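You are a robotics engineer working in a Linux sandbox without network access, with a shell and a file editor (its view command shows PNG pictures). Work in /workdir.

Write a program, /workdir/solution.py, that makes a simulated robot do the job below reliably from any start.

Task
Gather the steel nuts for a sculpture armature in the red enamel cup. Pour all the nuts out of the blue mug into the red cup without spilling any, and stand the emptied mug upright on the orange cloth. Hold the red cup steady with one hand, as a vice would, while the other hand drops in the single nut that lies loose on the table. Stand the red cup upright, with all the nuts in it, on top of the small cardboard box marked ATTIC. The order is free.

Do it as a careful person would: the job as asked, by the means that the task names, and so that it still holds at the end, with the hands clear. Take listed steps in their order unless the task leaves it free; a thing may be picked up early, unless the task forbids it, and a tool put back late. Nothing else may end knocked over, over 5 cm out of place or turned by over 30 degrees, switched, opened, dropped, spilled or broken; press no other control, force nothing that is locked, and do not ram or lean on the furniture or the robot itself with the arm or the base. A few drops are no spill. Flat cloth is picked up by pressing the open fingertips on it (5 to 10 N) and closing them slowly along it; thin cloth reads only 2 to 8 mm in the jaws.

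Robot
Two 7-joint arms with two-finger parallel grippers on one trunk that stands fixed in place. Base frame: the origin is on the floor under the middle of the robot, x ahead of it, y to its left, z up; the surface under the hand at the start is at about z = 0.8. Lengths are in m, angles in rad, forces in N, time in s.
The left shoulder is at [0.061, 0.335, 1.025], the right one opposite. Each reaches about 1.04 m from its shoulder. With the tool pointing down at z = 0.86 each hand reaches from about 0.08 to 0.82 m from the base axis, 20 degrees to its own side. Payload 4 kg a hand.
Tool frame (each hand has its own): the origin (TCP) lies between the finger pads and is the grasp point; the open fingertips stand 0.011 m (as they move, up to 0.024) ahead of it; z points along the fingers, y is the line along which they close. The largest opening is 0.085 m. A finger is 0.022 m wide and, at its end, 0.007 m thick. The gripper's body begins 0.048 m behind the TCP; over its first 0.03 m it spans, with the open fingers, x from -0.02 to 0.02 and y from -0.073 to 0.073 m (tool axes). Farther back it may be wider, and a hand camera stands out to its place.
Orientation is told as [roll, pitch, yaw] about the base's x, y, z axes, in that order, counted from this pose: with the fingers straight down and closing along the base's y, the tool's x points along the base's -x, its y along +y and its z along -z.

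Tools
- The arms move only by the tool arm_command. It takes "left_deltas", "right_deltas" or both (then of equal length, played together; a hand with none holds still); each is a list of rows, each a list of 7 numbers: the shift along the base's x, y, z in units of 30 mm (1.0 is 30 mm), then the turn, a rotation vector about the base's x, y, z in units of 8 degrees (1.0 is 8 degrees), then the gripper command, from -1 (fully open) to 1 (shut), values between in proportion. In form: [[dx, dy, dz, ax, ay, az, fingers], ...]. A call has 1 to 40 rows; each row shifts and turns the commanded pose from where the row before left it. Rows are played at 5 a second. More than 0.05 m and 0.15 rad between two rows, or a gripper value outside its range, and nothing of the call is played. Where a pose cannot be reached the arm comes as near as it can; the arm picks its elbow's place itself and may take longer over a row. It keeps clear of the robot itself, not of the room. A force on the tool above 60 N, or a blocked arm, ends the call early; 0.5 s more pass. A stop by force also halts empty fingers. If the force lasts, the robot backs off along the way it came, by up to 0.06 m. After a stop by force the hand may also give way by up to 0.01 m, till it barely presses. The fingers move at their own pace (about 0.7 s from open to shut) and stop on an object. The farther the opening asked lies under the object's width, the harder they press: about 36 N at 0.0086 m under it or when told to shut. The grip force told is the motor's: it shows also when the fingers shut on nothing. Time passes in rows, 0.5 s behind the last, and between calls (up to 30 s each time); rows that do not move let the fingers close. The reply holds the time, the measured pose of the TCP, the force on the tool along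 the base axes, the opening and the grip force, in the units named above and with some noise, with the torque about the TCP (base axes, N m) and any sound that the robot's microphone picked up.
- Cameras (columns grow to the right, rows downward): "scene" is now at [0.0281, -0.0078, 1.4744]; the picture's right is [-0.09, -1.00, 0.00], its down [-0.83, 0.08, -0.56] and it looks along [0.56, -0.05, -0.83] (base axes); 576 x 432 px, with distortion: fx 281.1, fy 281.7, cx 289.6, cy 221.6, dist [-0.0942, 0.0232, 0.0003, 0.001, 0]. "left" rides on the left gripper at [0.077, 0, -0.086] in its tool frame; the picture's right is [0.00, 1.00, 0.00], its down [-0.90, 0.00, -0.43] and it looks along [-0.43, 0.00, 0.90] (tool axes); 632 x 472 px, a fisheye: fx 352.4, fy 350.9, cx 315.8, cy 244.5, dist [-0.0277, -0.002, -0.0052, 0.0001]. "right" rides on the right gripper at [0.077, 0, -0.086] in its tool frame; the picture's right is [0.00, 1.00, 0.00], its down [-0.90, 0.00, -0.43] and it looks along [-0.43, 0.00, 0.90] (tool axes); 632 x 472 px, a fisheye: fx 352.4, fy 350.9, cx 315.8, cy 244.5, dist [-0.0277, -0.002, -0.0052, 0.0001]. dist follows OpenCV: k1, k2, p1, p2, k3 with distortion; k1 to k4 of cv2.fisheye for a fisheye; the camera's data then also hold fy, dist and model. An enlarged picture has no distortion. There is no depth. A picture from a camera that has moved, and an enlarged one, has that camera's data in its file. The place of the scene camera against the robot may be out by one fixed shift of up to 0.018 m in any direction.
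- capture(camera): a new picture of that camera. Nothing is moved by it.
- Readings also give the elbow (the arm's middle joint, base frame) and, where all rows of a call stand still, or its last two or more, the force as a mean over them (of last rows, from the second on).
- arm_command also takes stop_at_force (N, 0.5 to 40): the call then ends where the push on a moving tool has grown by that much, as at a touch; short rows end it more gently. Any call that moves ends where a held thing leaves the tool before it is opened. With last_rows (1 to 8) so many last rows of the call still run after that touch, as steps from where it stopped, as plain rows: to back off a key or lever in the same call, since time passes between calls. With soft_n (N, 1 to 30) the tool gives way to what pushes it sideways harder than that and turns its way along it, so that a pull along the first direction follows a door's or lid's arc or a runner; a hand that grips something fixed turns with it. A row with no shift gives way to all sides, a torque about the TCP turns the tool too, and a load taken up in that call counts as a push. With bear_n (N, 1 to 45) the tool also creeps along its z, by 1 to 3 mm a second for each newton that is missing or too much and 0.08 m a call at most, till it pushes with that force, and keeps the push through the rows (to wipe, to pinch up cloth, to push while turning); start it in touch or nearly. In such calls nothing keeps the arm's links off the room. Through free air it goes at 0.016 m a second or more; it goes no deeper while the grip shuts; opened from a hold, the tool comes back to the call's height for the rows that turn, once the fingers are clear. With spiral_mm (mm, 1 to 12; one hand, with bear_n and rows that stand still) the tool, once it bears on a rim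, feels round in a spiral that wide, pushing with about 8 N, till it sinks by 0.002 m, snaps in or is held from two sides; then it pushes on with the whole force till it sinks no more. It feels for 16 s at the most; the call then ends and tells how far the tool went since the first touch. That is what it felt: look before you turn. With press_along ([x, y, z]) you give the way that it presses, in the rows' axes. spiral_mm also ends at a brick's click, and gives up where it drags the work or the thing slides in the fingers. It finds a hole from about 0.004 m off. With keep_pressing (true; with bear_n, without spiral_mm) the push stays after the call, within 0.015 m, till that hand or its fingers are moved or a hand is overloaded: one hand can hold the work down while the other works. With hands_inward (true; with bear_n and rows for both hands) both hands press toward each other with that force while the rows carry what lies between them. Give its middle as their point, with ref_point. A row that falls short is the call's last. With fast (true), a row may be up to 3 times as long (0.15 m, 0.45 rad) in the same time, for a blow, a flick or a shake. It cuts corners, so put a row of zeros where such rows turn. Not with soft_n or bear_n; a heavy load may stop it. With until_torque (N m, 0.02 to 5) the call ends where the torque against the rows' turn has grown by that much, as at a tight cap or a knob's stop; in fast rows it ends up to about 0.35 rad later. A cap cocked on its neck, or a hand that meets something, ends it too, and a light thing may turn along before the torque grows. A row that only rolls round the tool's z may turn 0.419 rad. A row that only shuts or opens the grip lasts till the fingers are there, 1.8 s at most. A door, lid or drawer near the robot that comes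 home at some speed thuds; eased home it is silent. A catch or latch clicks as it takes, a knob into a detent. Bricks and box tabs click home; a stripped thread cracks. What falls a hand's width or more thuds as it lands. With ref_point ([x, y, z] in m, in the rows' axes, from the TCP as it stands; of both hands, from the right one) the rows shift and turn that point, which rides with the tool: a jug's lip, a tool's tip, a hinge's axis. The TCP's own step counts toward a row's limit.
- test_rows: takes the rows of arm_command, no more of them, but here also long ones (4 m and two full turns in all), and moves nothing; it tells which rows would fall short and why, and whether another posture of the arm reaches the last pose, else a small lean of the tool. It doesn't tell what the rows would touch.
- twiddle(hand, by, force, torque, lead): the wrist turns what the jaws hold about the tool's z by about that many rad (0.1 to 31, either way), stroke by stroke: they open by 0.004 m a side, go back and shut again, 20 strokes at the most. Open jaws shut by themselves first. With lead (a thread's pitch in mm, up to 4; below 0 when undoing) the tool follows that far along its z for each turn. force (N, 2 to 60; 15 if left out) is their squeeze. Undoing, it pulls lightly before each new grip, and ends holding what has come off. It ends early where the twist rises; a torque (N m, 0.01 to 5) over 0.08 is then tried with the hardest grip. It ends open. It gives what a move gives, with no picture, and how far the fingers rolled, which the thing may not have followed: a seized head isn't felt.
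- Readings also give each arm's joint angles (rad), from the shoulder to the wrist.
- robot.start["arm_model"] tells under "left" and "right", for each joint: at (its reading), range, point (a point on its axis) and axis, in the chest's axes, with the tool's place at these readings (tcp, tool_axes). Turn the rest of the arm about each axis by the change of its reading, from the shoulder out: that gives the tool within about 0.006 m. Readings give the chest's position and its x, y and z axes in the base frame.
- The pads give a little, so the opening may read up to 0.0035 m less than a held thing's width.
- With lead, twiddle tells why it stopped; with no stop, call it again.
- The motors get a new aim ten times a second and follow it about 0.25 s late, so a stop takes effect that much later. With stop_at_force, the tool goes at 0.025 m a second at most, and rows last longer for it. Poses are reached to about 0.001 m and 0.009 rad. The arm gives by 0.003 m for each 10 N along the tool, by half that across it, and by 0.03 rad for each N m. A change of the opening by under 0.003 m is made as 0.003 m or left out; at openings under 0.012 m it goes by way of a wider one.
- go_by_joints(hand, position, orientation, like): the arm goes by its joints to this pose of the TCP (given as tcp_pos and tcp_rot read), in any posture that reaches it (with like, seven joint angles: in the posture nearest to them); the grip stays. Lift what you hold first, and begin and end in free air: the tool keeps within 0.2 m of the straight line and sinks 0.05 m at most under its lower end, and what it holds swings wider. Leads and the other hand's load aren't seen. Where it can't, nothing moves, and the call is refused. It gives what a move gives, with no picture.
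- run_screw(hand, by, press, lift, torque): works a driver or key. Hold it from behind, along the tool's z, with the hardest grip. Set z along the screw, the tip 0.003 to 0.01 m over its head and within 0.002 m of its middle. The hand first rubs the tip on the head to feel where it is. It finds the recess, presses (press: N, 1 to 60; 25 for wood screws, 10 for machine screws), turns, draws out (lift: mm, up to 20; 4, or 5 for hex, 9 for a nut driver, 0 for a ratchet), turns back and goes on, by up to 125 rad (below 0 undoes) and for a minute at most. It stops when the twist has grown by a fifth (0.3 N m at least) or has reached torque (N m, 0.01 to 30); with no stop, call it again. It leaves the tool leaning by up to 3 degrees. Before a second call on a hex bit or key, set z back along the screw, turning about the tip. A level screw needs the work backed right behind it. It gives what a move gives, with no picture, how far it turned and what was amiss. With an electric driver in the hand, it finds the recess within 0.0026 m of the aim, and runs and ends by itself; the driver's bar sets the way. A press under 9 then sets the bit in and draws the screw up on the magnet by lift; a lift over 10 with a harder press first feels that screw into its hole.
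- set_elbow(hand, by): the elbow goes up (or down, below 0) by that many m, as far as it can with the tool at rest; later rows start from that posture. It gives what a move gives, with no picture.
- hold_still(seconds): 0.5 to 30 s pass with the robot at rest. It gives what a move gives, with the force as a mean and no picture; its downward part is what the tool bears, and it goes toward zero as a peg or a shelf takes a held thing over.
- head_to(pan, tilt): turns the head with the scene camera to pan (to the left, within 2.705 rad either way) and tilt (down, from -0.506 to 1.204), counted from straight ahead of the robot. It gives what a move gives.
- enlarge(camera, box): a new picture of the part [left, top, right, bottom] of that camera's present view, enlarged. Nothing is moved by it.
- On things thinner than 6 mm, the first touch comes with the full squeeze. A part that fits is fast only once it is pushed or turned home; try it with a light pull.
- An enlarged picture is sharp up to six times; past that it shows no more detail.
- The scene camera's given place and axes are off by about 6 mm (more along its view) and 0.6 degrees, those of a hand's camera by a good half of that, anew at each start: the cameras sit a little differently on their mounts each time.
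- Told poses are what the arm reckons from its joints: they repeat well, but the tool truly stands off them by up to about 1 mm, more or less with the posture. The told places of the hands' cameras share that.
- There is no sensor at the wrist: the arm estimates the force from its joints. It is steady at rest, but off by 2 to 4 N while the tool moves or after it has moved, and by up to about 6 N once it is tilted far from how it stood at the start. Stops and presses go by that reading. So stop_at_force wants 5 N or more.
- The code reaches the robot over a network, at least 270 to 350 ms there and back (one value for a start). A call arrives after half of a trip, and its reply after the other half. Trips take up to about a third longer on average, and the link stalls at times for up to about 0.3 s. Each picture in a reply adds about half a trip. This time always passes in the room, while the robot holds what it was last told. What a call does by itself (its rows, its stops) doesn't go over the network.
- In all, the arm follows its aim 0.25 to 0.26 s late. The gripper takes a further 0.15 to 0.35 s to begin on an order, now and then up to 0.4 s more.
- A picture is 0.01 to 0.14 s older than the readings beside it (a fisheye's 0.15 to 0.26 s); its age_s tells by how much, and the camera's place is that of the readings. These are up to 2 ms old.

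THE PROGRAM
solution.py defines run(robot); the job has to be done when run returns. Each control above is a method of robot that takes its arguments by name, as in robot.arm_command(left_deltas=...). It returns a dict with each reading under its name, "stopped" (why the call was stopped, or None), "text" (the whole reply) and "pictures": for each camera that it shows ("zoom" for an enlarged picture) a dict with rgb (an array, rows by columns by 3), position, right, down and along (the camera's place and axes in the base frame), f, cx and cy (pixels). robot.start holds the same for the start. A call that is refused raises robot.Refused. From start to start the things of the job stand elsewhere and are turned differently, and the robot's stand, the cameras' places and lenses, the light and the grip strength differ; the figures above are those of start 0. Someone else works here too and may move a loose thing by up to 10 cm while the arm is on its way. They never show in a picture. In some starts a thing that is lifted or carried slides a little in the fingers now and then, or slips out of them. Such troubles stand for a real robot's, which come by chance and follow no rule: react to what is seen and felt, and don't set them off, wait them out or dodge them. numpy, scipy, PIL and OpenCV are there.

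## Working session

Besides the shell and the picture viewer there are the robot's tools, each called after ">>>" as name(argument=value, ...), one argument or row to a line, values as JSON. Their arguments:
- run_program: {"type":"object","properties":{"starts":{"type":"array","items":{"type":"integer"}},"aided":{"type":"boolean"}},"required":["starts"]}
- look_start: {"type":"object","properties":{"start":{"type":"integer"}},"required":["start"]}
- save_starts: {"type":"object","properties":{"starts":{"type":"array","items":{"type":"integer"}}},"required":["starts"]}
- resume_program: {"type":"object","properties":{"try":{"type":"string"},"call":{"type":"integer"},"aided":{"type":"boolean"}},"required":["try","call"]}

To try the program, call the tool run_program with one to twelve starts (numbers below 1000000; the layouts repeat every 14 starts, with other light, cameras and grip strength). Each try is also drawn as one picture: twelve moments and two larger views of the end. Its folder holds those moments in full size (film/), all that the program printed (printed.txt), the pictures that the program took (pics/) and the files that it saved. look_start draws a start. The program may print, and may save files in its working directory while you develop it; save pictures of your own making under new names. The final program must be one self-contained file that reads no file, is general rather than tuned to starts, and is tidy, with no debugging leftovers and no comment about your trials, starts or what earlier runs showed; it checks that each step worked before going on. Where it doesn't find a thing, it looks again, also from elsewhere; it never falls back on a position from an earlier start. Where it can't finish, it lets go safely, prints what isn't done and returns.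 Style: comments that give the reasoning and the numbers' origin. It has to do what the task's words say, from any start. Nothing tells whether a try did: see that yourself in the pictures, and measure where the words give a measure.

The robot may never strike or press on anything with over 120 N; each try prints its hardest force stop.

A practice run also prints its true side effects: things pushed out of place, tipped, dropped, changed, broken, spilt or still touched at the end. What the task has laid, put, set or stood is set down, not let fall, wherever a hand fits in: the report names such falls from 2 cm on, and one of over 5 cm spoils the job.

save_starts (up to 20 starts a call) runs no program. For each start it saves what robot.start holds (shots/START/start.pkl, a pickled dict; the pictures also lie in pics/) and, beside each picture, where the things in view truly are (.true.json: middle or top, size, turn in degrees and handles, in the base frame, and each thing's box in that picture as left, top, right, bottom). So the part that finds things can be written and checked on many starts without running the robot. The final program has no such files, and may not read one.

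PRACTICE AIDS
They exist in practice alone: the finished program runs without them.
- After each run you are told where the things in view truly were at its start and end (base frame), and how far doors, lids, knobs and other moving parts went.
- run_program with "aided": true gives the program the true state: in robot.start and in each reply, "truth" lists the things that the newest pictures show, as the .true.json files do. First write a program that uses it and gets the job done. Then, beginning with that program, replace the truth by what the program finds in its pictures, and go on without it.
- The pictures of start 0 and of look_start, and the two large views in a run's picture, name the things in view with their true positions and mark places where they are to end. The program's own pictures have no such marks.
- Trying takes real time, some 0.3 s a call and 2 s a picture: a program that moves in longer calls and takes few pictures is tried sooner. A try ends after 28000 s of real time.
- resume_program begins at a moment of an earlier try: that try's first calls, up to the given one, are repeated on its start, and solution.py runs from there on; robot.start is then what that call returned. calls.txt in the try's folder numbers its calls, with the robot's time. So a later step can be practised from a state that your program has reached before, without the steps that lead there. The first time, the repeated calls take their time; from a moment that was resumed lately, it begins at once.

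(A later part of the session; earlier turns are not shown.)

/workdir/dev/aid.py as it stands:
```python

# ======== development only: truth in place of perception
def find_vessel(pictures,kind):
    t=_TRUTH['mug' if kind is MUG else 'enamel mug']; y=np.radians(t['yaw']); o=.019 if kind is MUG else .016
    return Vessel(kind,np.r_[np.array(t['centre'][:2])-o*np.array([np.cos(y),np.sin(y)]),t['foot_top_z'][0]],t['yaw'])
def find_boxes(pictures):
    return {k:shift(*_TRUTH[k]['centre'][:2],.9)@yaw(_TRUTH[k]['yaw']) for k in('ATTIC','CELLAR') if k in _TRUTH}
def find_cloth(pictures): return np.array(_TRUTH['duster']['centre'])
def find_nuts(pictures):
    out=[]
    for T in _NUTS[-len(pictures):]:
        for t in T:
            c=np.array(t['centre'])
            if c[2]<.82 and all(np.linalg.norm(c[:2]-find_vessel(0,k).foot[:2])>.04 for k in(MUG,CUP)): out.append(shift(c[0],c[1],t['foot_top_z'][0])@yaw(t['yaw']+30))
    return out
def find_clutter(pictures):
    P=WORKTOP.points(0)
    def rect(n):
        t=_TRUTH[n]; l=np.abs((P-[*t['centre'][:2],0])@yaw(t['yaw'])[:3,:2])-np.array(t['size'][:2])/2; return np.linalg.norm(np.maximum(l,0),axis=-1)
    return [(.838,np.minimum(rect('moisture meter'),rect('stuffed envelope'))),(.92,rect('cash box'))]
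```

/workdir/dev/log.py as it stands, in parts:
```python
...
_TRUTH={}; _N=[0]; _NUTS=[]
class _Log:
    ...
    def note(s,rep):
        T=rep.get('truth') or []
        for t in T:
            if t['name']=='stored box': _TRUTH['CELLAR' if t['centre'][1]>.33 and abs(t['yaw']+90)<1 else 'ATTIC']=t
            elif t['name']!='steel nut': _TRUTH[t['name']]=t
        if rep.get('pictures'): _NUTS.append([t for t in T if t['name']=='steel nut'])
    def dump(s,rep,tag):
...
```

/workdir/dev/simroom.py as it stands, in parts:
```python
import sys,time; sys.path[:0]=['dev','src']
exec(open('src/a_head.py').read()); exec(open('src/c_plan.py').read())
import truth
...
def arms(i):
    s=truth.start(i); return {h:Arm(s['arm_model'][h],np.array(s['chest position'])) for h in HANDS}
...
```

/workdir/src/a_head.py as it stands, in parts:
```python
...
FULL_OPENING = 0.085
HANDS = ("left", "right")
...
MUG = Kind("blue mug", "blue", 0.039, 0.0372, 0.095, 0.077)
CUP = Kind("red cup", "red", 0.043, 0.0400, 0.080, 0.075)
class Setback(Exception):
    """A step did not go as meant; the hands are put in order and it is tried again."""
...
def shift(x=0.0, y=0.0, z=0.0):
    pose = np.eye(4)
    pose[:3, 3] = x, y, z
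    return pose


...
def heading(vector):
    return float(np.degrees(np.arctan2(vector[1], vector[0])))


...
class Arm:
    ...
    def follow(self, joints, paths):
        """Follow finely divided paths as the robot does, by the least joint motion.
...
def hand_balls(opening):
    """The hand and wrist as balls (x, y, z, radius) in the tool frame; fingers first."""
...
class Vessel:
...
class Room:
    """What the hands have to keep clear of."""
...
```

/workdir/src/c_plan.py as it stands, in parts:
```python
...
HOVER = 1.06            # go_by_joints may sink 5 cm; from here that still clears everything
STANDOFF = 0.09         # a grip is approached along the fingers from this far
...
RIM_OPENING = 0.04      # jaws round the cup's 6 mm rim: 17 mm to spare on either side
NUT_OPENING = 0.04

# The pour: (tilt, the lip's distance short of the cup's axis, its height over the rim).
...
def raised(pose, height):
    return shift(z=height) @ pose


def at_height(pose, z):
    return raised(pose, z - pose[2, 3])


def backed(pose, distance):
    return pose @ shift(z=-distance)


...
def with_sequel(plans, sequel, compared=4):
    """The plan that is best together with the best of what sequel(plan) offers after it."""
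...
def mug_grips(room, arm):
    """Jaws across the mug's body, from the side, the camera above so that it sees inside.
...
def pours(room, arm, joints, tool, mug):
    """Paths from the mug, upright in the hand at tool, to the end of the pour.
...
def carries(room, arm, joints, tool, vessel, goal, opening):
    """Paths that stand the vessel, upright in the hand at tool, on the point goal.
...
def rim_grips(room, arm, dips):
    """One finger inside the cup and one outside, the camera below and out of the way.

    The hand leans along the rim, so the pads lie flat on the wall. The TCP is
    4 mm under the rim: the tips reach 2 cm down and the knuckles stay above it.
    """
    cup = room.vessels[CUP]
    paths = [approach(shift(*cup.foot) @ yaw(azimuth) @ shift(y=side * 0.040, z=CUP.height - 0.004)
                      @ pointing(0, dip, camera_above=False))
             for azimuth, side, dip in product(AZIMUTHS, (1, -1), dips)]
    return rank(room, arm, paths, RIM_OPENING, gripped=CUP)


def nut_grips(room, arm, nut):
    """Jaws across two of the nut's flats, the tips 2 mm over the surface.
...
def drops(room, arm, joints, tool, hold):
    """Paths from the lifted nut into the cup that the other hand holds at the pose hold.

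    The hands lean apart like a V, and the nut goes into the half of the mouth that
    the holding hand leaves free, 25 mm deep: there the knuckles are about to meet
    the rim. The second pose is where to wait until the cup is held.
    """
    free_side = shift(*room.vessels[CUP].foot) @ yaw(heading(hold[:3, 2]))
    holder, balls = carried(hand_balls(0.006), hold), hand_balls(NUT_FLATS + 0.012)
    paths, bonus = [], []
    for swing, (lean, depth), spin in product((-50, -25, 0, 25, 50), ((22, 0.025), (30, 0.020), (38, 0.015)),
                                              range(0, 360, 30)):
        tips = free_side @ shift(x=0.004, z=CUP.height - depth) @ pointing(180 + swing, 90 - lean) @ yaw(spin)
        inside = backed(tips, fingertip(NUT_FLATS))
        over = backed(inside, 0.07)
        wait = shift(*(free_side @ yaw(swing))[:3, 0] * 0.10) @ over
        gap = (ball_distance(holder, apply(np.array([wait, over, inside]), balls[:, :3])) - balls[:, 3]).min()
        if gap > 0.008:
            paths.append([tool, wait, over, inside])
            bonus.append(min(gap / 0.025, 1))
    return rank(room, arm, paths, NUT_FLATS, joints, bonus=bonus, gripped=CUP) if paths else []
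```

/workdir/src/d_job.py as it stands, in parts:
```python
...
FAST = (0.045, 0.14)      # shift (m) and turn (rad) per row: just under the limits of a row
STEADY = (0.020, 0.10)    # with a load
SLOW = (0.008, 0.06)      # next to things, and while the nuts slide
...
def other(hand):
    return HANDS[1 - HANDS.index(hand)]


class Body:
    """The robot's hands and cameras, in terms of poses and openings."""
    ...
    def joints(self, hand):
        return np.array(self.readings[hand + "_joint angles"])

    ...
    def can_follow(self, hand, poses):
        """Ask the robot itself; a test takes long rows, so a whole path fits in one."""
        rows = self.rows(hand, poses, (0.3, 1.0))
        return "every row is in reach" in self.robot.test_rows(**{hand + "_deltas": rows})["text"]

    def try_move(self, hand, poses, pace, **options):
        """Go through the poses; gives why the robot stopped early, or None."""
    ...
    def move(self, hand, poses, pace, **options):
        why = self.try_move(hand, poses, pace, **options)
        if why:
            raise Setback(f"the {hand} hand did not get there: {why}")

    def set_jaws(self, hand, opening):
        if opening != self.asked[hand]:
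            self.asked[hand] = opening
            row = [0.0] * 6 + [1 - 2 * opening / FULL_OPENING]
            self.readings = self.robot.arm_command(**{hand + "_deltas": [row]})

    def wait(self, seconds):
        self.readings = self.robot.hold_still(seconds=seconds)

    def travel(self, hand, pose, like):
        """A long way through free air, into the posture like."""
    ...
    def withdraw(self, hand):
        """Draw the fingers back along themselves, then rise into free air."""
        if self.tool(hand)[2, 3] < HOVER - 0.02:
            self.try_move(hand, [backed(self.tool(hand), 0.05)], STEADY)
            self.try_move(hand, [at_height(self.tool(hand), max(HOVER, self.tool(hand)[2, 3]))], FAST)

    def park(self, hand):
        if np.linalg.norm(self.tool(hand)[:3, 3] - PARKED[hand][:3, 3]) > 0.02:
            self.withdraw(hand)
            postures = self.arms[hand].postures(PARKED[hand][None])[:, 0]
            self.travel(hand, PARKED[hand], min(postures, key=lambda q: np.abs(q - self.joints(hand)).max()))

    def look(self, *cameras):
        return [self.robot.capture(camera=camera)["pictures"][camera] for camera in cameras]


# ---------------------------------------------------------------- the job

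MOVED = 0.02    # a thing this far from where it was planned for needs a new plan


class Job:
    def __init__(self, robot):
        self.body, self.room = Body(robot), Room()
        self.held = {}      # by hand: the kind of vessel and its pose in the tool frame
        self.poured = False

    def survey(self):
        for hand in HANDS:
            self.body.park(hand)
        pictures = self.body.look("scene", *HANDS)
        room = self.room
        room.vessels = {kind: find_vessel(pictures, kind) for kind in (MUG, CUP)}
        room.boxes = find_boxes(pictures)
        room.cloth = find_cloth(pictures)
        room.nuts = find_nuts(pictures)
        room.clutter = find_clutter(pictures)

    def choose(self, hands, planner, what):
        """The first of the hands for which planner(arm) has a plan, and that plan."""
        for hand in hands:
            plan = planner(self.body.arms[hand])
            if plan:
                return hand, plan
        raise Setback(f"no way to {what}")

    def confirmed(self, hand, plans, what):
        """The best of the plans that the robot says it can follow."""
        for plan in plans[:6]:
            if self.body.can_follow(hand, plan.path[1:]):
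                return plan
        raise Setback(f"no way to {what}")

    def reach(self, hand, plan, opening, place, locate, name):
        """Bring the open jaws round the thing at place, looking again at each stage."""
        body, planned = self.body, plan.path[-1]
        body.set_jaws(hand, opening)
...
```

```bash
cd /workdir; cut -c1-230 runs/004_start0/printed.txt | head -130
```

```text
     3.3 l travel<park<survey                           [0.5001, 0.4003, 1.1202] F [-1.4, -2.7, 1.4] gap 0.0853 q [-0.66, 0.52, -0.2, 1.18, -0.52, 1.78, 2.02]
     6.3 r travel<park<survey                           [0.5001, -0.4004, 1.12] F [0.4, 2.0, -0.4] gap 0.0853 q [-0.66, 0.52, -0.2, 1.18, -0.52, 1.78, 2.02]
     p4 scene mug[0.385, -0.032, 0.847] enamel[0.352, 0.095, 0.84] steel [0.385, -0.036, 0.811] steel [0.385, -0.064, 0.811] steel [0.48, -0.06, 0.804]
     p5 left mug[0.385, -0.032, 0.847] enamel[0.352, 0.095, 0.84] steel [0.385, -0.036, 0.811] steel [0.385, -0.064, 0.811] steel [0.48, -0.06, 0.804]
     p6 right mug[0.385, -0.032, 0.847] enamel[0.352, 0.095, 0.84] steel [0.48, -0.06, 0.804]
    22.3 r travel<reach<grip_vessel<empty_the_mug       [0.407, -0.1319, 1.0596] F [1.2, 0.1, -1.8] gap 0.0853 q [-0.31, 0.48, -0.19, 1.82, 2.22, -1.5, -0.79]
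     p7 right mug[0.385, -0.032, 0.847] enamel[0.352, 0.095, 0.84] steel [0.385, -0.036, 0.811] steel [0.385, -0.064, 0.811] steel [0.48, -0.06, 0.804]
    24.6 r move<reach<grip_vessel<empty_the_mug         [0.407, -0.1329, 0.9105] F [-0.5, -0.6, -0.6] gap 0.0853 q [-0.3, 0.78, -0.17, 1.93, 2.2, -1.26, -0.46]
     p8 right mug[0.385, -0.032, 0.847] enamel[0.352, 0.095, 0.84] steel [0.48, -0.06, 0.804]
    26.5 r move<reach<grip_vessel<empty_the_mug         [0.3958, -0.0925, 0.8915] F [-0.2, -1.1, -2.1] gap 0.0853 q [-0.23, 0.82, -0.21, 1.98, 2.12, -1.15, -0.42]
     p9 right mug[0.385, -0.032, 0.847] enamel[0.352, 0.095, 0.84] steel [0.385, -0.036, 0.811] steel [0.48, -0.06, 0.804]
    29.6 r move<reach<grip_vessel<empty_the_mug         [0.3858, -0.0544, 0.8721] F [-0.8, -1.8, -0.7] gap 0.0853 q [-0.16, 0.86, -0.25, 2.02, 2.03, -1.06, -0.36]
    31.8 r set_jaws<grip_vessel<empty_the_mug           [0.3862, -0.0546, 0.8723] F [-1.0, -1.7, -1.1] gap 0.079 q [-0.16, 0.86, -0.25, 2.02, 2.03, -1.06, -0.36]
    35.1 r move<empty_the_mug                           [0.4057, -0.0212, 0.9178] F [-0.3, -0.4, -1.8] gap 0.0301 q [-0.12, 0.75, -0.28, 2.04, 1.9, -1.02, -0.46] stopped in row 6 (right hand): the held thing left the tool; the com
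Setback: the right hand did not get there: stopped in row 6 (right hand): the held thing left the tool; the commanded pose is now the measured one
    36.9 r wait                                         [0.4056, -0.0213, 0.9178] F [0.5, -0.1, -2.0] gap 0.0 q [-0.12, 0.75, -0.28, 2.04, 1.9, -1.02, -0.46]
     p10 scene mug[0.387, -0.044, 0.847] enamel[0.352, 0.095, 0.84] steel [0.386, -0.047, 0.811] steel [0.48, -0.06, 0.804]
     p11 left mug[0.387, -0.044, 0.847] enamel[0.352, 0.095, 0.84] steel [0.386, -0.047, 0.811] steel [0.48, -0.06, 0.804]
     p12 right mug[0.387, -0.044, 0.847] enamel[0.352, 0.095, 0.84] steel [0.48, -0.06, 0.804]
    40.2 r set_jaws                                     [0.4056, -0.0213, 0.9178] F [0.4, -0.1, -2.0] gap 0.04 q [-0.12, 0.75, -0.28, 2.04, 1.9, -1.02, -0.46]
    41.6 r withdraw<park<survey                         [0.4133, -0.0665, 0.9388] F [-0.5, 1.3, -1.6] gap 0.04 q [-0.2, 0.69, -0.24, 2.01, 2.01, -1.13, -0.52]
    43.2 r withdraw<park<survey                         [0.4126, -0.0657, 1.0603] F [0.0, -0.8, -1.7] gap 0.04 q [-0.21, 0.44, -0.24, 1.91, 2.08, -1.31, -0.85]
    46.1 r travel<park<survey                           [0.4997, -0.4009, 1.1201] F [0.7, 2.4, -1.6] gap 0.04 q [-0.63, 0.51, -0.14, 1.18, 2.59, -1.79, -1.11]
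     p13 scene mug[0.387, -0.044, 0.847] enamel[0.352, 0.095, 0.84] steel [0.48, -0.06, 0.804]
     p14 left mug[0.387, -0.044, 0.847] enamel[0.352, 0.095, 0.84] steel [0.48, -0.06, 0.804]
     p15 right mug[0.387, -0.044, 0.847] enamel[0.352, 0.095, 0.84] steel [0.48, -0.06, 0.804]
    52.4 r set_jaws<reach<grip_vessel<empty_the_mug     [0.4999, -0.4003, 1.1203] F [0.7, 2.5, -1.6] gap 0.0853 q [-0.63, 0.51, -0.14, 1.18, 2.59, -1.79, -1.11]
    55.0 r travel<reach<grip_vessel<empty_the_mug       [0.4055, -0.136, 1.0603] F [-0.1, -1.6, -1.5] gap 0.0853 q [-0.27, 0.39, -0.2, 1.79, 2.32, -1.44, -0.92]
     p16 right mug[0.387, -0.044, 0.847] enamel[0.352, 0.095, 0.84] steel [0.386, -0.047, 0.811] steel [0.395, -0.076, 0.811] steel [0.48, -0.06, 0.804]
    57.2 r move<reach<grip_vessel<empty_the_mug         [0.4058, -0.1367, 0.9239] F [0.0, -0.7, -0.3] gap 0.0853 q [-0.26, 0.64, -0.19, 1.94, 2.28, -1.17, -0.62]
     p17 right mug[0.387, -0.044, 0.847] enamel[0.352, 0.095, 0.84] steel [0.386, -0.047, 0.811] steel [0.48, -0.06, 0.804]
    59.1 r move<reach<grip_vessel<empty_the_mug         [0.3962, -0.1012, 0.8983] F [0.2, -1.3, -1.3] gap 0.0853 q [-0.2, 0.68, -0.22, 2.0, 2.21, -1.06, -0.58]
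     p18 right mug[0.387, -0.044, 0.847] enamel[0.352, 0.095, 0.84] steel [0.386, -0.047, 0.811] steel [0.395, -0.076, 0.811] steel [0.48, -0.06, 0.804]
    62.3 r move<reach<grip_vessel<empty_the_mug         [0.3869, -0.0652, 0.8729] F [-0.5, -1.2, -0.5] gap 0.0853 q [-0.13, 0.74, -0.26, 2.04, 2.11, -0.94, -0.51]
    64.2 r set_jaws<grip_vessel<empty_the_mug           [0.3871, -0.0661, 0.8729] F [-0.7, -1.0, -0.8] gap 0.0787 q [-0.14, 0.74, -0.26, 2.04, 2.11, -0.94, -0.51]
    68.1 r move<empty_the_mug                           [0.3068, -0.0214, 0.9177] F [1.6, -1.6, -3.6] gap 0.0787 q [0.09, 0.7, -0.3, 1.84, 2.43, -1.2, -0.68]
     p19 right mug[0.296, -0.003, 0.892] enamel[0.352, 0.095, 0.84] steel [0.297, -0.005, 0.856] steel [0.318, -0.026, 0.856] steel [0.48, -0.06, 0.804]
     p20 left mug[0.296, -0.003, 0.892] enamel[0.352, 0.095, 0.84] steel [0.297, -0.005, 0.856] steel [0.319, -0.026, 0.856] steel [0.48, -0.06, 0.804]
    73.4 r move<empty_the_mug                           [0.2722, 0.0821, 0.9484] F [-0.4, -2.0, -3.9] gap 0.0787 q [0.49, 0.5, -0.09, 1.97, 2.08, -1.0, -2.19]
     p21 right mug[0.255, 0.095, 0.922]t60 enamel[0.352, 0.095, 0.84] steel [0.23, 0.087, 0.897]t60 steel [0.232, 0.067, 0.898]t60 steel [0.48, -0.06, 0.804]
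     p22 left mug[0.256, 0.095, 0.922]t60 enamel[0.352, 0.095, 0.84] steel [0.23, 0.087, 0.897]t60 steel [0.232, 0.067, 0.899]t60 steel [0.48, -0.06, 0.804]
    80.5 r move<empty_the_mug                           [0.3321, 0.094, 0.9421] F [-1.1, -0.2, -4.0] gap 0.0787 q [0.17, 1.06, -0.23, 2.06, 1.55, -1.42, -2.43] heard: thud, thud
    82.1 r wait<empty_the_mug                           [0.3323, 0.094, 0.9421] F [-1.1, -0.1, -4.0] gap 0.0787 q [0.17, 1.06, -0.23, 2.06, 1.55, -1.42, -2.43]
     p23 right mug[0.315, 0.122, 0.947]t130 enamel[0.353, 0.093, 0.84] steel [0.343, 0.091, 0.808]t180 steel [0.48, -0.06, 0.804]
    90.3 r move<empty_the_mug                           [0.3083, -0.0217, 0.9178] F [0.3, -0.6, -4.5] gap 0.0784 q [0.08, 0.71, -0.31, 1.84, 2.43, -1.2, -0.69]
     p24 scene mug[0.296, -0.001, 0.892]t2 enamel[0.353, 0.093, 0.84] steel [0.351, 0.109, 0.814]t90 steel [0.343, 0.091, 0.808]t180 steel [0.48, -0.06, 0.804]
     p25 left mug[0.296, -0.001, 0.893]t2 enamel[0.353, 0.093, 0.84] steel [0.351, 0.109, 0.814]t90 steel [0.343, 0.091, 0.808]t180 steel [0.48, -0.06, 0.804]
     p26 right mug[0.296, -0.001, 0.893]t2 enamel[0.353, 0.093, 0.84] steel [0.351, 0.109, 0.814]t90 steel [0.343, 0.091, 0.808]t180 steel [0.48, -0.06, 0.804]
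    98.2 r move<stand<empty_the_mug                     [0.6241, -0.101, 0.9182] F [-0.7, 2.0, -3.4] gap 0.0781 q [-0.01, 0.61, -0.18, 2.04, 1.0, -0.53, -0.44]
     p27 scene mug[0.645, -0.09, 0.892]t1 enamel[0.353, 0.093, 0.84] steel [0.351, 0.109, 0.814]t90 steel [0.343, 0.091, 0.808]t180 steel [0.48, -0.06, 0.804]
     p28 left mug[0.645, -0.09, 0.892]t1 enamel[0.353, 0.093, 0.84] steel [0.351, 0.109, 0.814]t90 steel [0.343, 0.091, 0.808]t180 steel [0.48, -0.06, 0.804]
     p29 right mug[0.645, -0.09, 0.892]t1 enamel[0.353, 0.093, 0.84] steel [0.351, 0.109, 0.814]t90 steel [0.343, 0.091, 0.808]t180 steel [0.48, -0.06, 0.804]
   102.8 r set_down<stand<empty_the_mug                 [0.625, -0.1003, 0.8746] F [-0.3, 0.5, -1.5] gap 0.0781 q [0.04, 0.72, -0.13, 2.05, 0.87, -0.62, -0.29] stopped in row 8 (right hand): the force on the tool changed by as muc
   104.2 r set_jaws<set_down<stand<empty_the_mug        [0.625, -0.1002, 0.875] F [-0.3, 0.7, -0.6] gap 0.0853 q [0.04, 0.71, -0.13, 2.05, 0.87, -0.62, -0.29]
   105.8 r withdraw<set_down<stand<empty_the_mug        [0.5951, -0.1294, 0.903] F [-0.1, 1.2, -1.4] gap 0.0853 q [-0.05, 0.61, -0.15, 2.15, 0.96, -0.63, -0.33]
   107.7 r withdraw<set_down<stand<empty_the_mug        [0.5951, -0.1299, 1.0606] F [-1.0, 2.5, -0.6] gap 0.0853 q [-0.12, 0.27, -0.22, 1.96, 1.76, -0.52, -1.3]
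   112.5 r travel<park<survey                           [0.4997, -0.3998, 1.12] F [1.5, -0.1, -0.9] gap 0.0853 q [-0.61, 0.51, -0.11, 1.18, 2.58, -1.79, -1.1]
     p30 scene mug[0.645, -0.09, 0.848] enamel[0.353, 0.093, 0.84] steel [0.351, 0.109, 0.814]t90 steel [0.343, 0.091, 0.808]t180 steel [0.48, -0.06, 0.804]
     p31 left mug[0.645, -0.09, 0.848] enamel[0.353, 0.093, 0.84] steel [0.351, 0.109, 0.814]t90 steel [0.343, 0.091, 0.808]t180 steel [0.48, -0.06, 0.804]
     p32 right mug[0.645, -0.09, 0.848] enamel[0.353, 0.093, 0.84] steel [0.351, 0.109, 0.814]t90 steel [0.343, 0.091, 0.808]t180 steel [0.48, -0.06, 0.804]
   116.0 r set_jaws<reach<add_a_nut                     [0.4997, -0.3998, 1.1201] F [1.5, -0.1, -0.9] gap 0.0403 q [-0.61, 0.51, -0.11, 1.18, 2.58, -1.79, -1.1]
   128.1 r travel<reach<add_a_nut                       [0.4797, -0.0594, 1.0603] F [1.9, 0.1, -0.4] gap 0.0403 q [0.48, 0.47, -0.16, 1.21, 0.08, 1.47, -1.64]
     p33 right mug[0.645, -0.09, 0.848] enamel[0.353, 0.093, 0.84] steel [0.351, 0.109, 0.814]t90 steel [0.343, 0.091, 0.808]t180 steel [0.48, -0.06, 0.804]
   130.2 r move<reach<add_a_nut                         [0.4807, -0.0601, 0.9154] F [0.0, 0.6, 0.1] gap 0.0403 q [0.46, 0.58, -0.17, 1.51, 0.1, 1.06, -1.66]
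     p34 right mug[0.645, -0.09, 0.848] enamel[0.353, 0.093, 0.84] steel [0.351, 0.109, 0.814]t90 steel [0.343, 0.091, 0.808]t180 steel [0.48, -0.06, 0.804]
   132.2 r move<reach<add_a_nut                         [0.4802, -0.0606, 0.8701] F [1.8, 0.6, 1.3] gap 0.0403 q [0.47, 0.63, -0.15, 1.58, 0.11, 0.94, -1.67]
     p35 right mug[0.645, -0.09, 0.848] enamel[0.353, 0.093, 0.84] steel [0.351, 0.109, 0.814]t90 steel [0.343, 0.091, 0.808]t180 steel [0.48, -0.06, 0.804]
   135.4 r move<reach<add_a_nut                         [0.4795, -0.0601, 0.8253] F [1.1, 1.5, 0.8] gap 0.0403 q [0.48, 0.7, -0.14, 1.62, 0.12, 0.82, -1.68]
   136.8 r set_jaws<add_a_nut                           [0.4798, -0.0597, 0.8257] F [0.7, 0.9, 0.6] gap 0.0189 q [0.49, 0.7, -0.13, 1.62, 0.12, 0.83, -1.69]
   139.2 r move<add_a_nut                               [0.4796, -0.0596, 0.9504] F [0.2, -0.2, -1.5] gap 0.0189 q [0.47, 0.54, -0.17, 1.46, 0.1, 1.16, -1.67]
     p36 right mug[0.645, -0.09, 0.848] enamel[0.353, 0.093, 0.84] steel [0.351, 0.109, 0.814]t90 steel [0.343, 0.091, 0.808]t180 steel [0.48, -0.06, 0.929]
   144.2 r move<add_a_nut                               [0.3891, -0.0577, 0.9392] F [2.2, 0.4, -0.8] gap 0.0189 q [-0.18, 0.52, -0.58, 1.89, -0.51, 0.88, -0.68]
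   145.9 l set_jaws<reach<grip_vessel<add_a_nut         [0.5001, 0.4003, 1.1202] F [0.8, -1.8, 1.4] gap 0.04 q [-0.66, 0.52, -0.2, 1.17, -0.52, 1.78, 2.02]
   159.9 l travel<reach<grip_vessel<add_a_nut           [0.3343, 0.1683, 1.0599] F [0.0, -2.1, 3.3] gap 0.04 q [-0.26, 0.28, -0.24, 1.8, 2.56, -1.54, 2.27]
     p37 left mug[0.645, -0.09, 0.848] enamel[0.353, 0.093, 0.84] steel [0.351, 0.109, 0.814]t90 steel [0.343, 0.091, 0.808]t180 steel [0.385, -0.046, 0.923]t38
   161.8 l move<reach<grip_vessel<add_a_nut             [0.3342, 0.1682, 0.9394] F [-1.3, -2.5, 3.3] gap 0.04 q [-0.23, 0.48, -0.21, 1.99, 2.54, -1.22, 2.49]
     p38 left mug[0.645, -0.09, 0.848] enamel[0.353, 0.093, 0.84] steel [0.351, 0.109, 0.814]t90 steel [0.343, 0.091, 0.808]t180 steel [0.385, -0.046, 0.923]t38
   163.7 l move<reach<grip_vessel<add_a_nut             [0.3181, 0.1405, 0.9082] F [-0.7, -2.2, 3.6] gap 0.04 q [-0.18, 0.51, -0.24, 2.08, 2.48, -1.07, 2.52]
     p39 left mug[0.645, -0.09, 0.848] enamel[0.353, 0.093, 0.84] steel [0.351, 0.109, 0.814]t90 steel [0.343, 0.091, 0.808]t180 steel [0.385, -0.046, 0.923]t38
   166.9 l move<reach<grip_vessel<add_a_nut             [0.302, 0.1135, 0.8763] F [-1.4, -2.4, 3.9] gap 0.04 q [-0.12, 0.58, -0.27, 2.15, 2.41, -0.92, 2.56]
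   168.5 l set_jaws<grip_vessel<add_a_nut               [0.3028, 0.1137, 0.8771] F [1.4, -3.2, 5.2] gap 0.0109 q [-0.13, 0.57, -0.28, 2.15, 2.41, -0.91, 2.57]
Setback: the jaws missed the red cup
   170.3 r wait                                         [0.3894, -0.0582, 0.9394] F [0.7, -0.7, -1.2] gap 0.0189 q [-0.18, 0.52, -0.58, 1.89, -0.51, 0.88, -0.69]
     p40 scene mug[0.645, -0.09, 0.848] enamel[0.348, 0.088, 0.84]t1 steel [0.347, 0.106, 0.814]t89 steel [0.336, 0.088, 0.809]t179 steel [0.385, -0.046, 0.923]t38
     p41 left mug[0.645, -0.09, 0.848] enamel[0.348, 0.088, 0.84]t1 steel [0.347, 0.106, 0.814]t89 steel [0.336, 0.089, 0.809]t179 steel [0.385, -0.046, 0.923]t38
     p42 right mug[0.645, -0.09, 0.848] enamel[0.348, 0.088, 0.84]t1 steel [0.347, 0.106, 0.814]t89 steel [0.336, 0.089, 0.809]t179 steel [0.385, -0.046, 0.923]t38
   173.7 l set_jaws                                     [0.3026, 0.1138, 0.8764] F [-0.5, -1.2, 2.1] gap 0.04 q [-0.13, 0.58, -0.27, 2.15, 2.41, -0.92, 2.56]
   175.1 r set_jaws                                     [0.3894, -0.0582, 0.9395] F [0.7, -0.7, -1.1] gap 0.0403 q [-0.18, 0.52, -0.58, 1.89, -0.51, 0.88, -0.69] heard: thud
   176.5 l withdraw<park<survey                         [0.3195, 0.1444, 0.9115] F [-1.6, -1.9, 2.9] gap 0.04 q [-0.19, 0.51, -0.24, 2.07, 2.49, -1.08, 2.51]
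   178.2 l withdraw<park<survey                         [0.3198, 0.1444, 1.0599] F [0.7, -0.8, 3.0] gap 0.04 q [-0.21, 0.24, -0.25, 1.85, 2.52, -1.49, 2.24]
   190.2 l travel<park<survey                           [0.4997, 0.3999, 1.1196] F [-0.7, -1.5, 2.9] gap 0.04 q [-0.68, 0.52, -0.24, 1.18, -0.51, 1.77, 2.0]
   191.7 r withdraw<park<survey                         [0.3998, -0.0873, 0.9783] F [-0.6, 0.7, -2.0] gap 0.0403 q [-0.25, 0.46, -0.56, 1.82, -0.5, 1.04, -0.69]
   192.9 r withdraw<park<survey                         [0.4, -0.0877, 1.0607] F [-0.7, -0.1, -2.2] gap 0.0403 q [-0.29, 0.35, -0.6, 1.67, -0.49, 1.26, -0.81]
   202.1 r travel<park<survey                           [0.5001, -0.3999, 1.12] F [-0.4, 0.6, -2.1] gap 0.0403 q [-0.69, 0.52, -0.25, 1.18, -0.51, 1.77, 2.0]
     p43 scene mug[0.645, -0.09, 0.848] enamel[0.348, 0.088, 0.84] steel [0.347, 0.106, 0.814]t90 steel [0.336, 0.089, 0.808]t180 steel [0.319, -0.039, 0.81]t90
     p44 left mug[0.645, -0.09, 0.848] enamel[0.348, 0.088, 0.84] steel [0.347, 0.106, 0.814]t90 steel [0.336, 0.089, 0.808]t180 steel [0.319, -0.039, 0.81]t90
     p45 right mug[0.645, -0.09, 0.848] enamel[0.348, 0.088, 0.84] steel [0.347, 0.106, 0.814]t90 steel [0.336, 0.089, 0.808]t180 steel [0.319, -0.039, 0.81]t90
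   216.1 r travel<reach<add_a_nut                       [0.3188, -0.0389, 1.0594] F [2.7, 0.0, 0.8] gap 0.0403 q [0.7, 0.21, -0.18, 1.58, 0.04, 1.36, -1.93]
     p46 right mug[0.645, -0.09, 0.848] enamel[0.348, 0.088, 0.84] steel [0.347, 0.106, 0.814]t90 steel [0.336, 0.089, 0.808]t180 steel [0.319, -0.039, 0.81]t90
   218.2 r move<reach<add_a_nut                         [0.3198, -0.0392, 0.9158] F [1.2, -0.2, 2.0] gap 0.04 q [0.71, 0.36, -0.17, 1.89, 0.08, 0.9, -1.97]
     p47 right mug[0.645, -0.09, 0.848] enamel[0.348, 0.088, 0.84] steel [0.347, 0.106, 0.814]t90 steel [0.336, 0.089, 0.808]t180 steel [0.319, -0.039, 0.81]t90
   220.2 r move<reach<add_a_nut                         [0.3181, -0.0384, 0.8711] F [0.0, 0.6, 0.6] gap 0.04 q [0.73, 0.43, -0.15, 1.96, 0.1, 0.76, -1.99]
     p48 right mug[0.645, -0.09, 0.848] enamel[0.348, 0.088, 0.84] steel [0.347, 0.106, 0.814]t90 steel [0.336, 0.089, 0.808]t180 steel [0.319, -0.039, 0.81]t90
   223.4 r move<reach<add_a_nut                         [0.3196, -0.0392, 0.8254] F [0.8, 0.3, 1.2] gap 0.04 q [0.74, 0.52, -0.13, 2.0, 0.11, 0.63, -1.99]
   225.2 r set_jaws<add_a_nut                           [0.3195, -0.0392, 0.8256] F [0.8, 0.3, 1.2] gap 0.0087 q [0.74, 0.52, -0.13, 2.0, 0.11, 0.63, -1.99]
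Setback: the jaws missed the nut
   227.0 r wait                                         [0.3195, -0.0392, 0.8257] F [0.7, 0.3, 1.2] gap 0.0087 q [0.74, 0.52, -0.13, 2.0, 0.11, 0.63, -1.99]
     p49 scene mug[0.645, -0.09, 0.848] enamel[0.348, 0.088, 0.84] steel [0.347, 0.106, 0.814]t90 steel [0.336, 0.089, 0.808]t180 steel [0.319, -0.039, 0.81]t89
     p50 left mug[0.645, -0.09, 0.848] enamel[0.348, 0.088, 0.84] steel [0.347, 0.106, 0.814]t90 steel [0.336, 0.089, 0.808]t180 steel [0.319, -0.039, 0.81]t89
     p51 right mug[0.645, -0.09, 0.848] enamel[0.348, 0.088, 0.84] steel [0.347, 0.106, 0.814]t90 steel [0.336, 0.089, 0.808]t180 steel [0.319, -0.039, 0.81]t89
   230.2 r set_jaws                                     [0.3195, -0.0392, 0.8257] F [0.8, 0.3, 1.1] gap 0.0403 q [0.74, 0.52, -0.13, 2.0, 0.11, 0.63, -1.99]
   231.6 r withdraw<park<survey                         [0.3195, -0.0393, 0.8762] F [0.8, 0.6, -0.6] gap 0.0403 q [0.73, 0.42, -0.15, 1.95, 0.08, 0.78, -1.96]
   233.4 r withdraw<park<survey                         [0.3199, -0.0402, 1.0599] F [1.3, 1.5, -0.6] gap 0.0403 q [0.68, 0.21, -0.19, 1.59, 0.04, 1.35, -1.92]
   243.4 r travel<park<survey                           [0.5, -0.3995, 1.1198] F [0.3, 0.3, -0.3] gap 0.0403 q [-0.64, 0.51, -0.16, 1.18, 2.6, -1.79, -1.11]
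     p52 scene mug[0.645, -0.09, 0.848] enamel[0.348, 0.088, 0.84] steel [0.347, 0.106, 0.814]t90 steel [0.336, 0.089, 0.808]t180 steel [0.319, -0.04, 0.81]t90
     p53 left mug[0.645, -0.09, 0.848] enamel[0.348, 0.088, 0.84] steel [0.347, 0.106, 0.814]t90 steel [0.336, 0.089, 0.808]t180 steel [0.319, -0.04, 0.81]t90
     p54 right mug[0.645, -0.09, 0.848] enamel[0.348, 0.088, 0.84] steel [0.347, 0.106, 0.814]t90 steel [0.336, 0.089, 0.808]t180 steel [0.319, -0.04, 0.81]t90
   256.4 r travel<reach<add_a_nut                       [0.3191, -0.0402, 1.0594] F [2.4, 0.2, -0.5] gap 0.0403 q [0.72, 0.2, -0.15, 1.59, 0.03, 1.35, -1.92]
     p55 right mug[0.645, -0.09, 0.848] enamel[0.348, 0.088, 0.84] steel [0.347, 0.106, 0.814]t90 steel [0.336, 0.089, 0.808]t180 steel [0.319, -0.04, 0.81]t90
   258.4 r move<reach<add_a_nut                         [0.3191, -0.0392, 0.9161] F [1.1, 0.4, 0.7] gap 0.0403 q [0.7, 0.36, -0.18, 1.88, 0.08, 0.91, -1.96]
     p56 right mug[0.645, -0.09, 0.848] enamel[0.348, 0.088, 0.84] steel [0.347, 0.106, 0.814]t90 steel [0.336, 0.089, 0.808]t180 steel [0.319, -0.04, 0.81]t90
   260.4 r move<reach<add_a_nut                         [0.319, -0.0412, 0.8707] F [1.4, 0.9, 0.6] gap 0.0403 q [0.72, 0.43, -0.16, 1.96, 0.1, 0.76, -1.99]
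     p57 right mug[0.645, -0.09, 0.848] enamel[0.348, 0.088, 0.84] steel [0.347, 0.106, 0.814]t90 steel [0.336, 0.089, 0.808]t180 steel [0.319, -0.04, 0.81]t90
   263.6 r move<reach<add_a_nut                         [0.3193, -0.0393, 0.8256] F [0.4, 1.3, 2.5] gap 0.0403 q [0.74, 0.52, -0.14, 2.0, 0.12, 0.62, -2.01]
   265.3 r set_jaws<add_a_nut                           [0.3193, -0.0392, 0.8259] F [0.4, 1.3, 2.7] gap 0.0087 q [0.74, 0.52, -0.14, 2.0, 0.12, 0.62, -2.01]
Setback: the jaws missed the nut
   267.2 r wait                                         [0.3193, -0.0393, 0.8259] F [0.5, 1.4, 2.6] gap 0.0087 q [0.74, 0.52, -0.14, 2.0, 0.12, 0.62, -2.01]
     p58 scene mug[0.645, -0.09, 0.848] enamel[0.348, 0.088, 0.84] steel [0.347, 0.106, 0.814]t90 steel [0.336, 0.089, 0.808]t180 steel [0.319, -0.04, 0.81]t90
     p59 left mug[0.645, -0.09, 0.848] enamel[0.348, 0.088, 0.84] steel [0.347, 0.106, 0.814]t90 steel [0.336, 0.089, 0.808]t180 steel [0.319, -0.04, 0.81]t90
     p60 right mug[0.645, -0.09, 0.848] enamel[0.348, 0.088, 0.84] steel [0.347, 0.106, 0.814]t90 steel [0.336, 0.089, 0.808]t180 steel [0.319, -0.04, 0.81]t90
```

View /workdir/runs/004_start0/film.png

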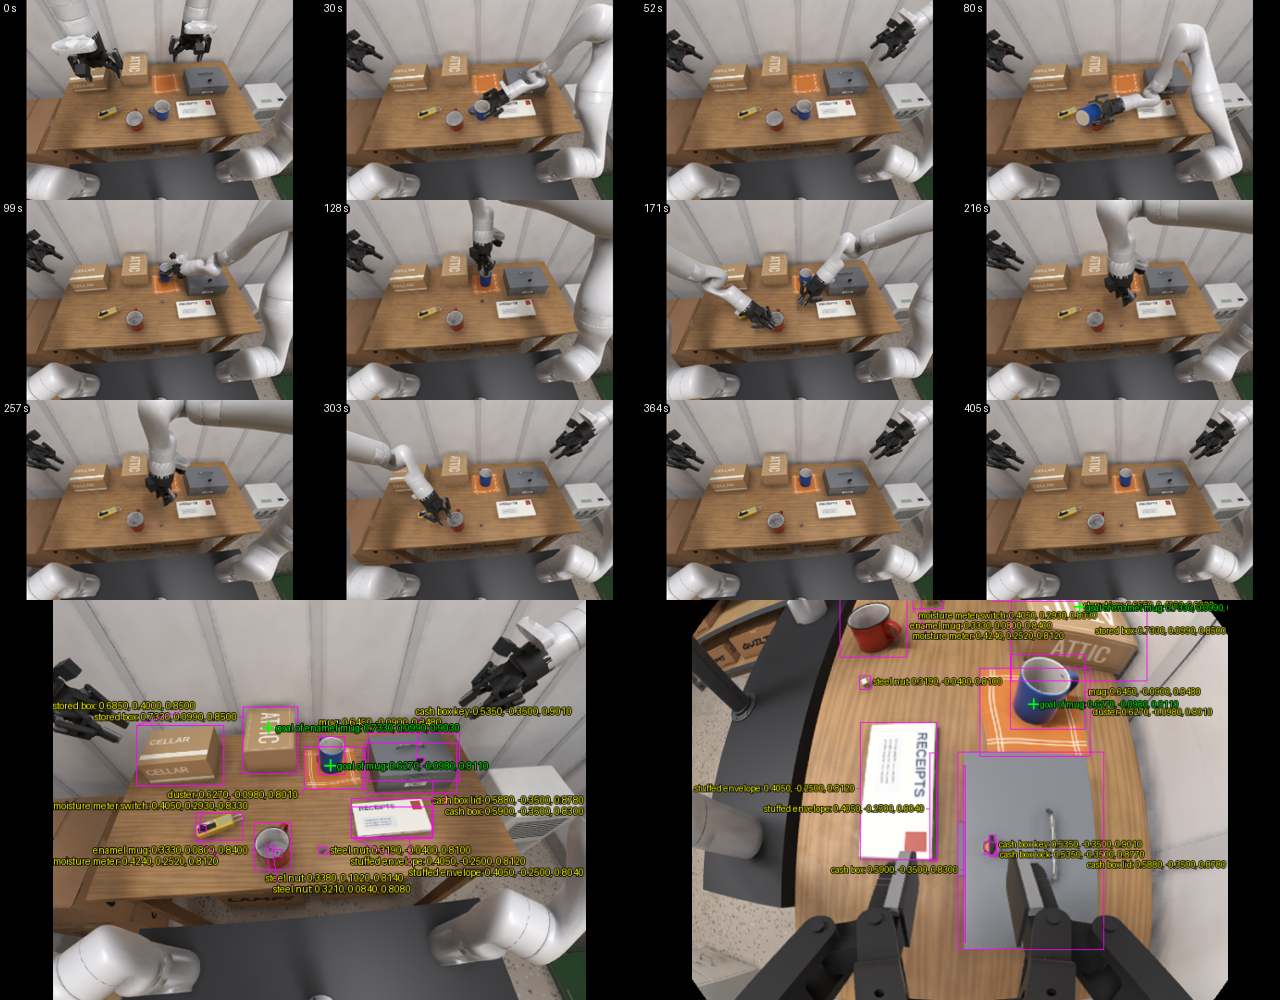

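```bash
cd /workdir; python3 - <<'EOF'
import re
s=open('src/d_job.py').read()
head=s[:s.index('# ---------------------------------------------------------------- the job')]
head=head.replace('''            self.try_move(hand, [at_height(self.tool(hand), max(HOVER, self.tool(hand)[2, 3]))], FAST)
''','''            self.try_move(hand, [at_height(self.tool(hand), max(HOVER, self.tool(hand)[2, 3] + 0.08))], FAST)
''')
job='''# ---------------------------------------------------------------- the job

MOVED = 0.02    # a thing this far from where it was planned for needs a new plan
EMPTY = 0.003   # jaws that read less than this hold nothing


@dataclass
class Load:
    """What a hand carries."""
    hand: str
    kind: Kind          # None for a nut
    home: np.ndarray    # the tool's pose where it was taken
    grip: np.ndarray    # its own pose in the tool frame


class Job:
    def __init__(self, robot):
        self.body, self.room = Body(robot), Room()
        self.load = None
        self.poured = False
        self.nuts_added = 0

    def survey(self):
        for hand in HANDS:
            self.body.park(hand)
        pictures = self.body.look("scene", *HANDS)
        room = self.room
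        room.vessels = {kind: find_vessel(pictures, kind) for kind in (MUG, CUP)}
        room.boxes = find_boxes(pictures)
        room.cloth = find_cloth(pictures)
        room.nuts = find_nuts(pictures)
        room.clutter = find_clutter(pictures)

    def choose(self, hands, planner, what):
        """The first of the hands for which planner(arm) has a plan, and that plan."""
        for hand in hands:
            plan = planner(self.body.arms[hand])
            if plan:
                return hand, plan
        raise Setback(f"no way to {what}")

    def confirmed(self, hand, plans, what):
        """The best of the plans that the robot says it can follow."""
        for plan in plans[:6]:
            if self.body.can_follow(hand, plan.path[1:]):
                return plan
        raise Setback(f"no way to {what}")

    def reach(self, hand, plan, opening, place, locate, name):
        """Bring the open jaws round the thing at place, looking again at each stage."""
        body, planned = self.body, plan.path[-1]
        body.set_jaws(hand, opening)
        body.travel(hand, plan.path[0], plan.start)

        def corrected():
            seen = locate(body.look(hand))
            if seen is None or np.linalg.norm(seen - place) > MOVED:
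                raise Setback(f"the {name} is not where it was")
            return shift(*(seen - place)) @ planned

        body.move(hand, [backed(corrected(), STANDOFF)], FAST)
        body.move(hand, [backed(corrected(), 0.045)], STEADY)
        grip = corrected()
        body.move(hand, [backed(grip, 0.04), grip], SLOW, stop_at_force=12)
        corrected()

    def clamp(self, hand, plan, kind):
        opening, least, most = (FULL_OPENING, 0.073, 0.082) if kind is MUG else (RIM_OPENING, EMPTY, 0.016)

        def locate(pictures):
            seen = find_vessel(pictures, kind)
            if seen:
                self.room.vessels[kind] = seen
                return seen.foot

        self.reach(hand, plan, opening, self.room.vessels[kind].foot, locate, kind.name)
        self.body.set_jaws(hand, 0)
        if not least < self.body.opening(hand) < most:
            raise Setback(f"the jaws missed the {kind.name}")
        locate(self.body.look(hand))

    def take(self, hand, plan, kind):
        self.clamp(hand, plan, kind)
        tool = self.body.tool(hand)
        self.load = Load(hand, kind, tool, np.linalg.inv(tool) @ self.room.vessels[kind].pose)

    def in_hand(self):
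        pose = self.body.tool(self.load.hand) @ self.load.grip
        return Vessel(self.load.kind, pose[:3, 3], heading(pose[:3, 0]))

    def let_go(self, hand):
        """Open by 15 mm a side, which is free of anything, and leave."""
        body = self.body
        if body.asked[hand] == 0:
            body.set_jaws(hand, min(body.opening(hand) + 0.03, FULL_OPENING))
        body.withdraw(hand)

    def stand(self, locate, name):
        """Carry the held vessel to the point that locate finds, set it down and let go."""
        body, hand, kind = self.body, self.load.hand, self.load.kind
        goal = locate()
        plan = self.confirmed(hand, carries(self.room, body.arms[hand], body.joints(hand), body.tool(hand),
                                            self.in_hand(), goal, body.opening(hand)),
                              f"carry the {kind.name} to the {name}")
        body.move(hand, plan.path[1:4], STEADY)
        locate()
        body.move(hand, plan.path[4:-1], STEADY)
        if np.linalg.norm(locate() - goal) > MOVED:
            raise Setback(f"the {name} is not where it was")
        self.set_down(goal[2])

    def set_down(self, level):
        body, hand = self.body, self.load.hand
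        for _ in range(3):
            before = body.tool(hand)
            body.try_move(hand, [raised(before, level - self.in_hand().foot[2] - 0.012)], SLOW, stop_at_force=7)
            if self.in_hand().foot[2] < level + 0.005 or before[2, 3] - body.tool(hand)[2, 3] < 0.003:
                break
        body.look(hand)
        self.load = None
        self.let_go(hand)

    def take_mug(self):
        room = self.room

        def planner(arm):
            mug = room.vessels[MUG]
            if self.poured:
                return with_sequel(mug_grips(room, arm), lambda grip: carries(
                    room, arm, grip.end, grip.path[-1], mug, room.cloth, 2 * MUG.radius))
            return with_sequel(mug_grips(room, arm), lambda grip: pours(room, arm, grip.end, grip.path[-1], mug))

        self.take(*self.choose(("right", "left"), planner, "take the mug"), MUG)

    def pour(self):
        body, room, hand = self.body, self.room, self.load.hand
        room.vessels[CUP] = find_vessel(body.look("scene", other(hand)), CUP)
        plan = self.confirmed(hand, pours(room, body.arms[hand], body.joints(hand), body.tool(hand),
                                          self.in_hand()), "pour the mug")
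        place, path = room.vessels[CUP].foot, plan.path[2:-1]
        body.move(hand, plan.path[1:3], STEADY)
        for first, last, pace in ((1, 4, STEADY), (4, len(path), SLOW)):
            cup = room.vessels[CUP] = find_vessel(body.look(hand, other(hand)), CUP)
            if np.linalg.norm(cup.foot - place) > MOVED:
                body.move(hand, path[first - 1::-1], STEADY)
                raise Setback("the cup is not where it was")
            body.move(hand, shift(*(cup.foot - place)) @ path[first:last], pace)
        body.wait(0.8)
        body.look(hand)
        self.poured = True
        body.move(hand, shift(*(cup.foot - place)) @ path[-2::-1], STEADY)

    def take_nut(self):
        body, room = self.body, self.room
        nut = room.nuts[0]
        hand, plan = self.choose(("right", "left"), lambda arm: next(iter(nut_grips(room, arm, nut)), None),
                                 "pick up the nut")

        def locate(pictures):
            return min((seen[:3, 3] for seen in find_nuts(pictures)), default=None,
                       key=lambda place: np.linalg.norm(place - nut[:3, 3]))

        self.reach(hand, plan, NUT_OPENING, nut[:3, 3], locate, "nut")
        body.set_jaws(hand, 0)
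        if not 0.005 < body.opening(hand) < 0.025:
            raise Setback("the jaws missed the nut")
        tool = body.tool(hand)
        self.load = Load(hand, None, tool, np.linalg.inv(tool) @ nut)
        body.move(hand, [backed(tool, 0.04), at_height(backed(tool, 0.04), 0.95)], STEADY)

    def drop_in(self):
        body, room, hand = self.body, self.room, self.load.hand
        holder = other(hand)
        body.park(holder)
        room.vessels[CUP] = find_vessel(body.look("scene", *HANDS), CUP)

        def ways_in(hold):
            return drops(room, body.arms[hand], body.joints(hand), body.tool(hand), hold.path[-1])

        hold = with_sequel(rim_grips(room, body.arms[holder], (45,)), ways_in, 8)
        if hold is None:
            raise Setback("no way to hold the cup")
        plan, place = self.confirmed(hand, ways_in(hold), "bring the nut to the cup"), room.vessels[CUP].foot
        body.move(hand, plan.path[1:2], STEADY)
        self.clamp(holder, hold, CUP)
        over, inside = shift(*(room.vessels[CUP].foot - place)) @ plan.path[2:]
        body.move(hand, [over], STEADY)
        body.look(hand)
        body.move(hand, [inside], SLOW, stop_at_force=12)
        body.look(hand, holder, "scene")
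        body.set_jaws(hand, body.opening(hand) + 0.012)
        self.load = None
        self.nuts_added += 1
        body.wait(0.8)
        body.move(hand, [over], STEADY)
        body.look(hand)
        body.move(hand, plan.path[1:2], STEADY)
        self.let_go(holder)

    def take_cup(self):
        room = self.room
        lid = room.boxes["ATTIC"][:3, 3]

        def planner(arm):
            return with_sequel(rim_grips(room, arm, (60, 50)), lambda grip: carries(
                room, arm, grip.end, grip.path[-1], room.vessels[CUP], lid, RIM_GRIP))

        self.take(*self.choose(("left", "right"), planner, "take the cup"), CUP)

    def locate_lid(self):
        self.room.boxes = find_boxes(self.body.look("scene", *HANDS))
        return self.room.boxes["ATTIC"][:3, 3]

    def advance(self):
        """Do the next thing that is missing; False when nothing is."""
        room, load = self.room, self.load
        if load and load.kind is MUG and not self.poured:
            self.pour()
        elif load and load.kind is MUG:
            self.stand(lambda: find_cloth(self.body.look("scene", *HANDS)), "cloth")
        elif load and load.kind is CUP:
            self.stand(self.locate_lid, "box")
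        elif load:
            self.drop_in()
        else:
            self.survey()
            if not self.poured or np.linalg.norm(room.vessels[MUG].foot - room.cloth) > 0.045:
                self.take_mug()
            elif room.nuts:
                self.take_nut()
            elif np.linalg.norm(room.vessels[CUP].foot - room.boxes["ATTIC"][:3, 3]) > 0.04:
                self.take_cup()
            else:
                return False
        return True

    def recover(self):
        self.body.wait(1)
        self.body.look("scene", *HANDS)
        if self.load and self.body.opening(self.load.hand) < EMPTY:
            self.load = None
        for hand in HANDS:
            if not (self.load and self.load.hand == hand):
                self.let_go(hand)


def run(robot):
    job, setbacks = Job(robot), 0
    for _ in range(16):
        try:
            if not job.advance():
                print("DONE")
                return
        except Setback as why:
            print("Setback:", why)
            setbacks += 1
            if setbacks > 4:
                return
            job.recover()
'''
open('src/d_job.py','w').write(head+job)
p=open('src/c_plan.py').read()
p=p.replace('''NUT_OPENING = 0.04
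''','''RIM_GRIP = 0.011        # shut on it: the flat inner pad spans 5 mm of the wall's curve
NUT_OPENING = 0.04
''')
p=p.replace('''shift(y=side * 0.040, z=CUP.height - 0.004)''','''shift(-0.003, side * (CUP.radius - RIM_GRIP / 2), CUP.height - 0.004)''')
p=p.replace('hand_balls(0.006), hold','hand_balls(RIM_GRIP), hold')
open('src/c_plan.py','w').write(p)
l=open('dev/log.py').read()
l=l.replace('''            if t['name']=='stored box': _TRUTH['CELLAR' if t['centre'][1]>.33 and abs(t['yaw']+90)<1 else 'ATTIC']=t
            elif t['name']!='steel nut': _TRUTH[t['name']]=t
''','''            n=t['name']
            if n=='stored box': n='CELLAR' if t['centre'][1]>.33 and abs(t['yaw']+90)<1 else 'ATTIC'
            if n=='steel nut': continue
            if n in _TRUTH and n not in('mug','enamel mug') and np.linalg.norm(np.subtract(t['centre'],_TRUTH[n]['centre']))>.004: print('   SHIFTED',n,_TRUTH[n]['centre'],t['centre'])
            _TRUTH[n]=t
''')
open('dev/log.py','w').write(l)
EOF
cat > dev/build.sh <<'EOF'
#!/bin/bash
# usage: build.sh truth|log|final
cd /workdir
case $1 in
 truth) parts="src/a_head.py src/c_plan.py src/d_job.py dev/log.py dev/aid.py";;
 log) parts="src/a_head.py src/b_see.py src/c_plan.py src/d_job.py dev/log.py";;
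 final) parts="src/a_head.py src/b_see.py src/c_plan.py src/d_job.py";;
esac
python3 - $parts <<'PY'
import sys
open('solution.py','w').write('\n\n\n'.join(open(f).read().strip('\n') for f in sys.argv[1:])+'\n')
PY
python3 -c "import ast;ast.parse(open('solution.py').read())" && wc -l solution.py
EOF
chmod +x dev/build.sh; dev/build.sh truth; python3 -m pyflakes solution.py 2>&1 | head
```

```text
946 solution.py
python3.13: No module named pyflakes
```

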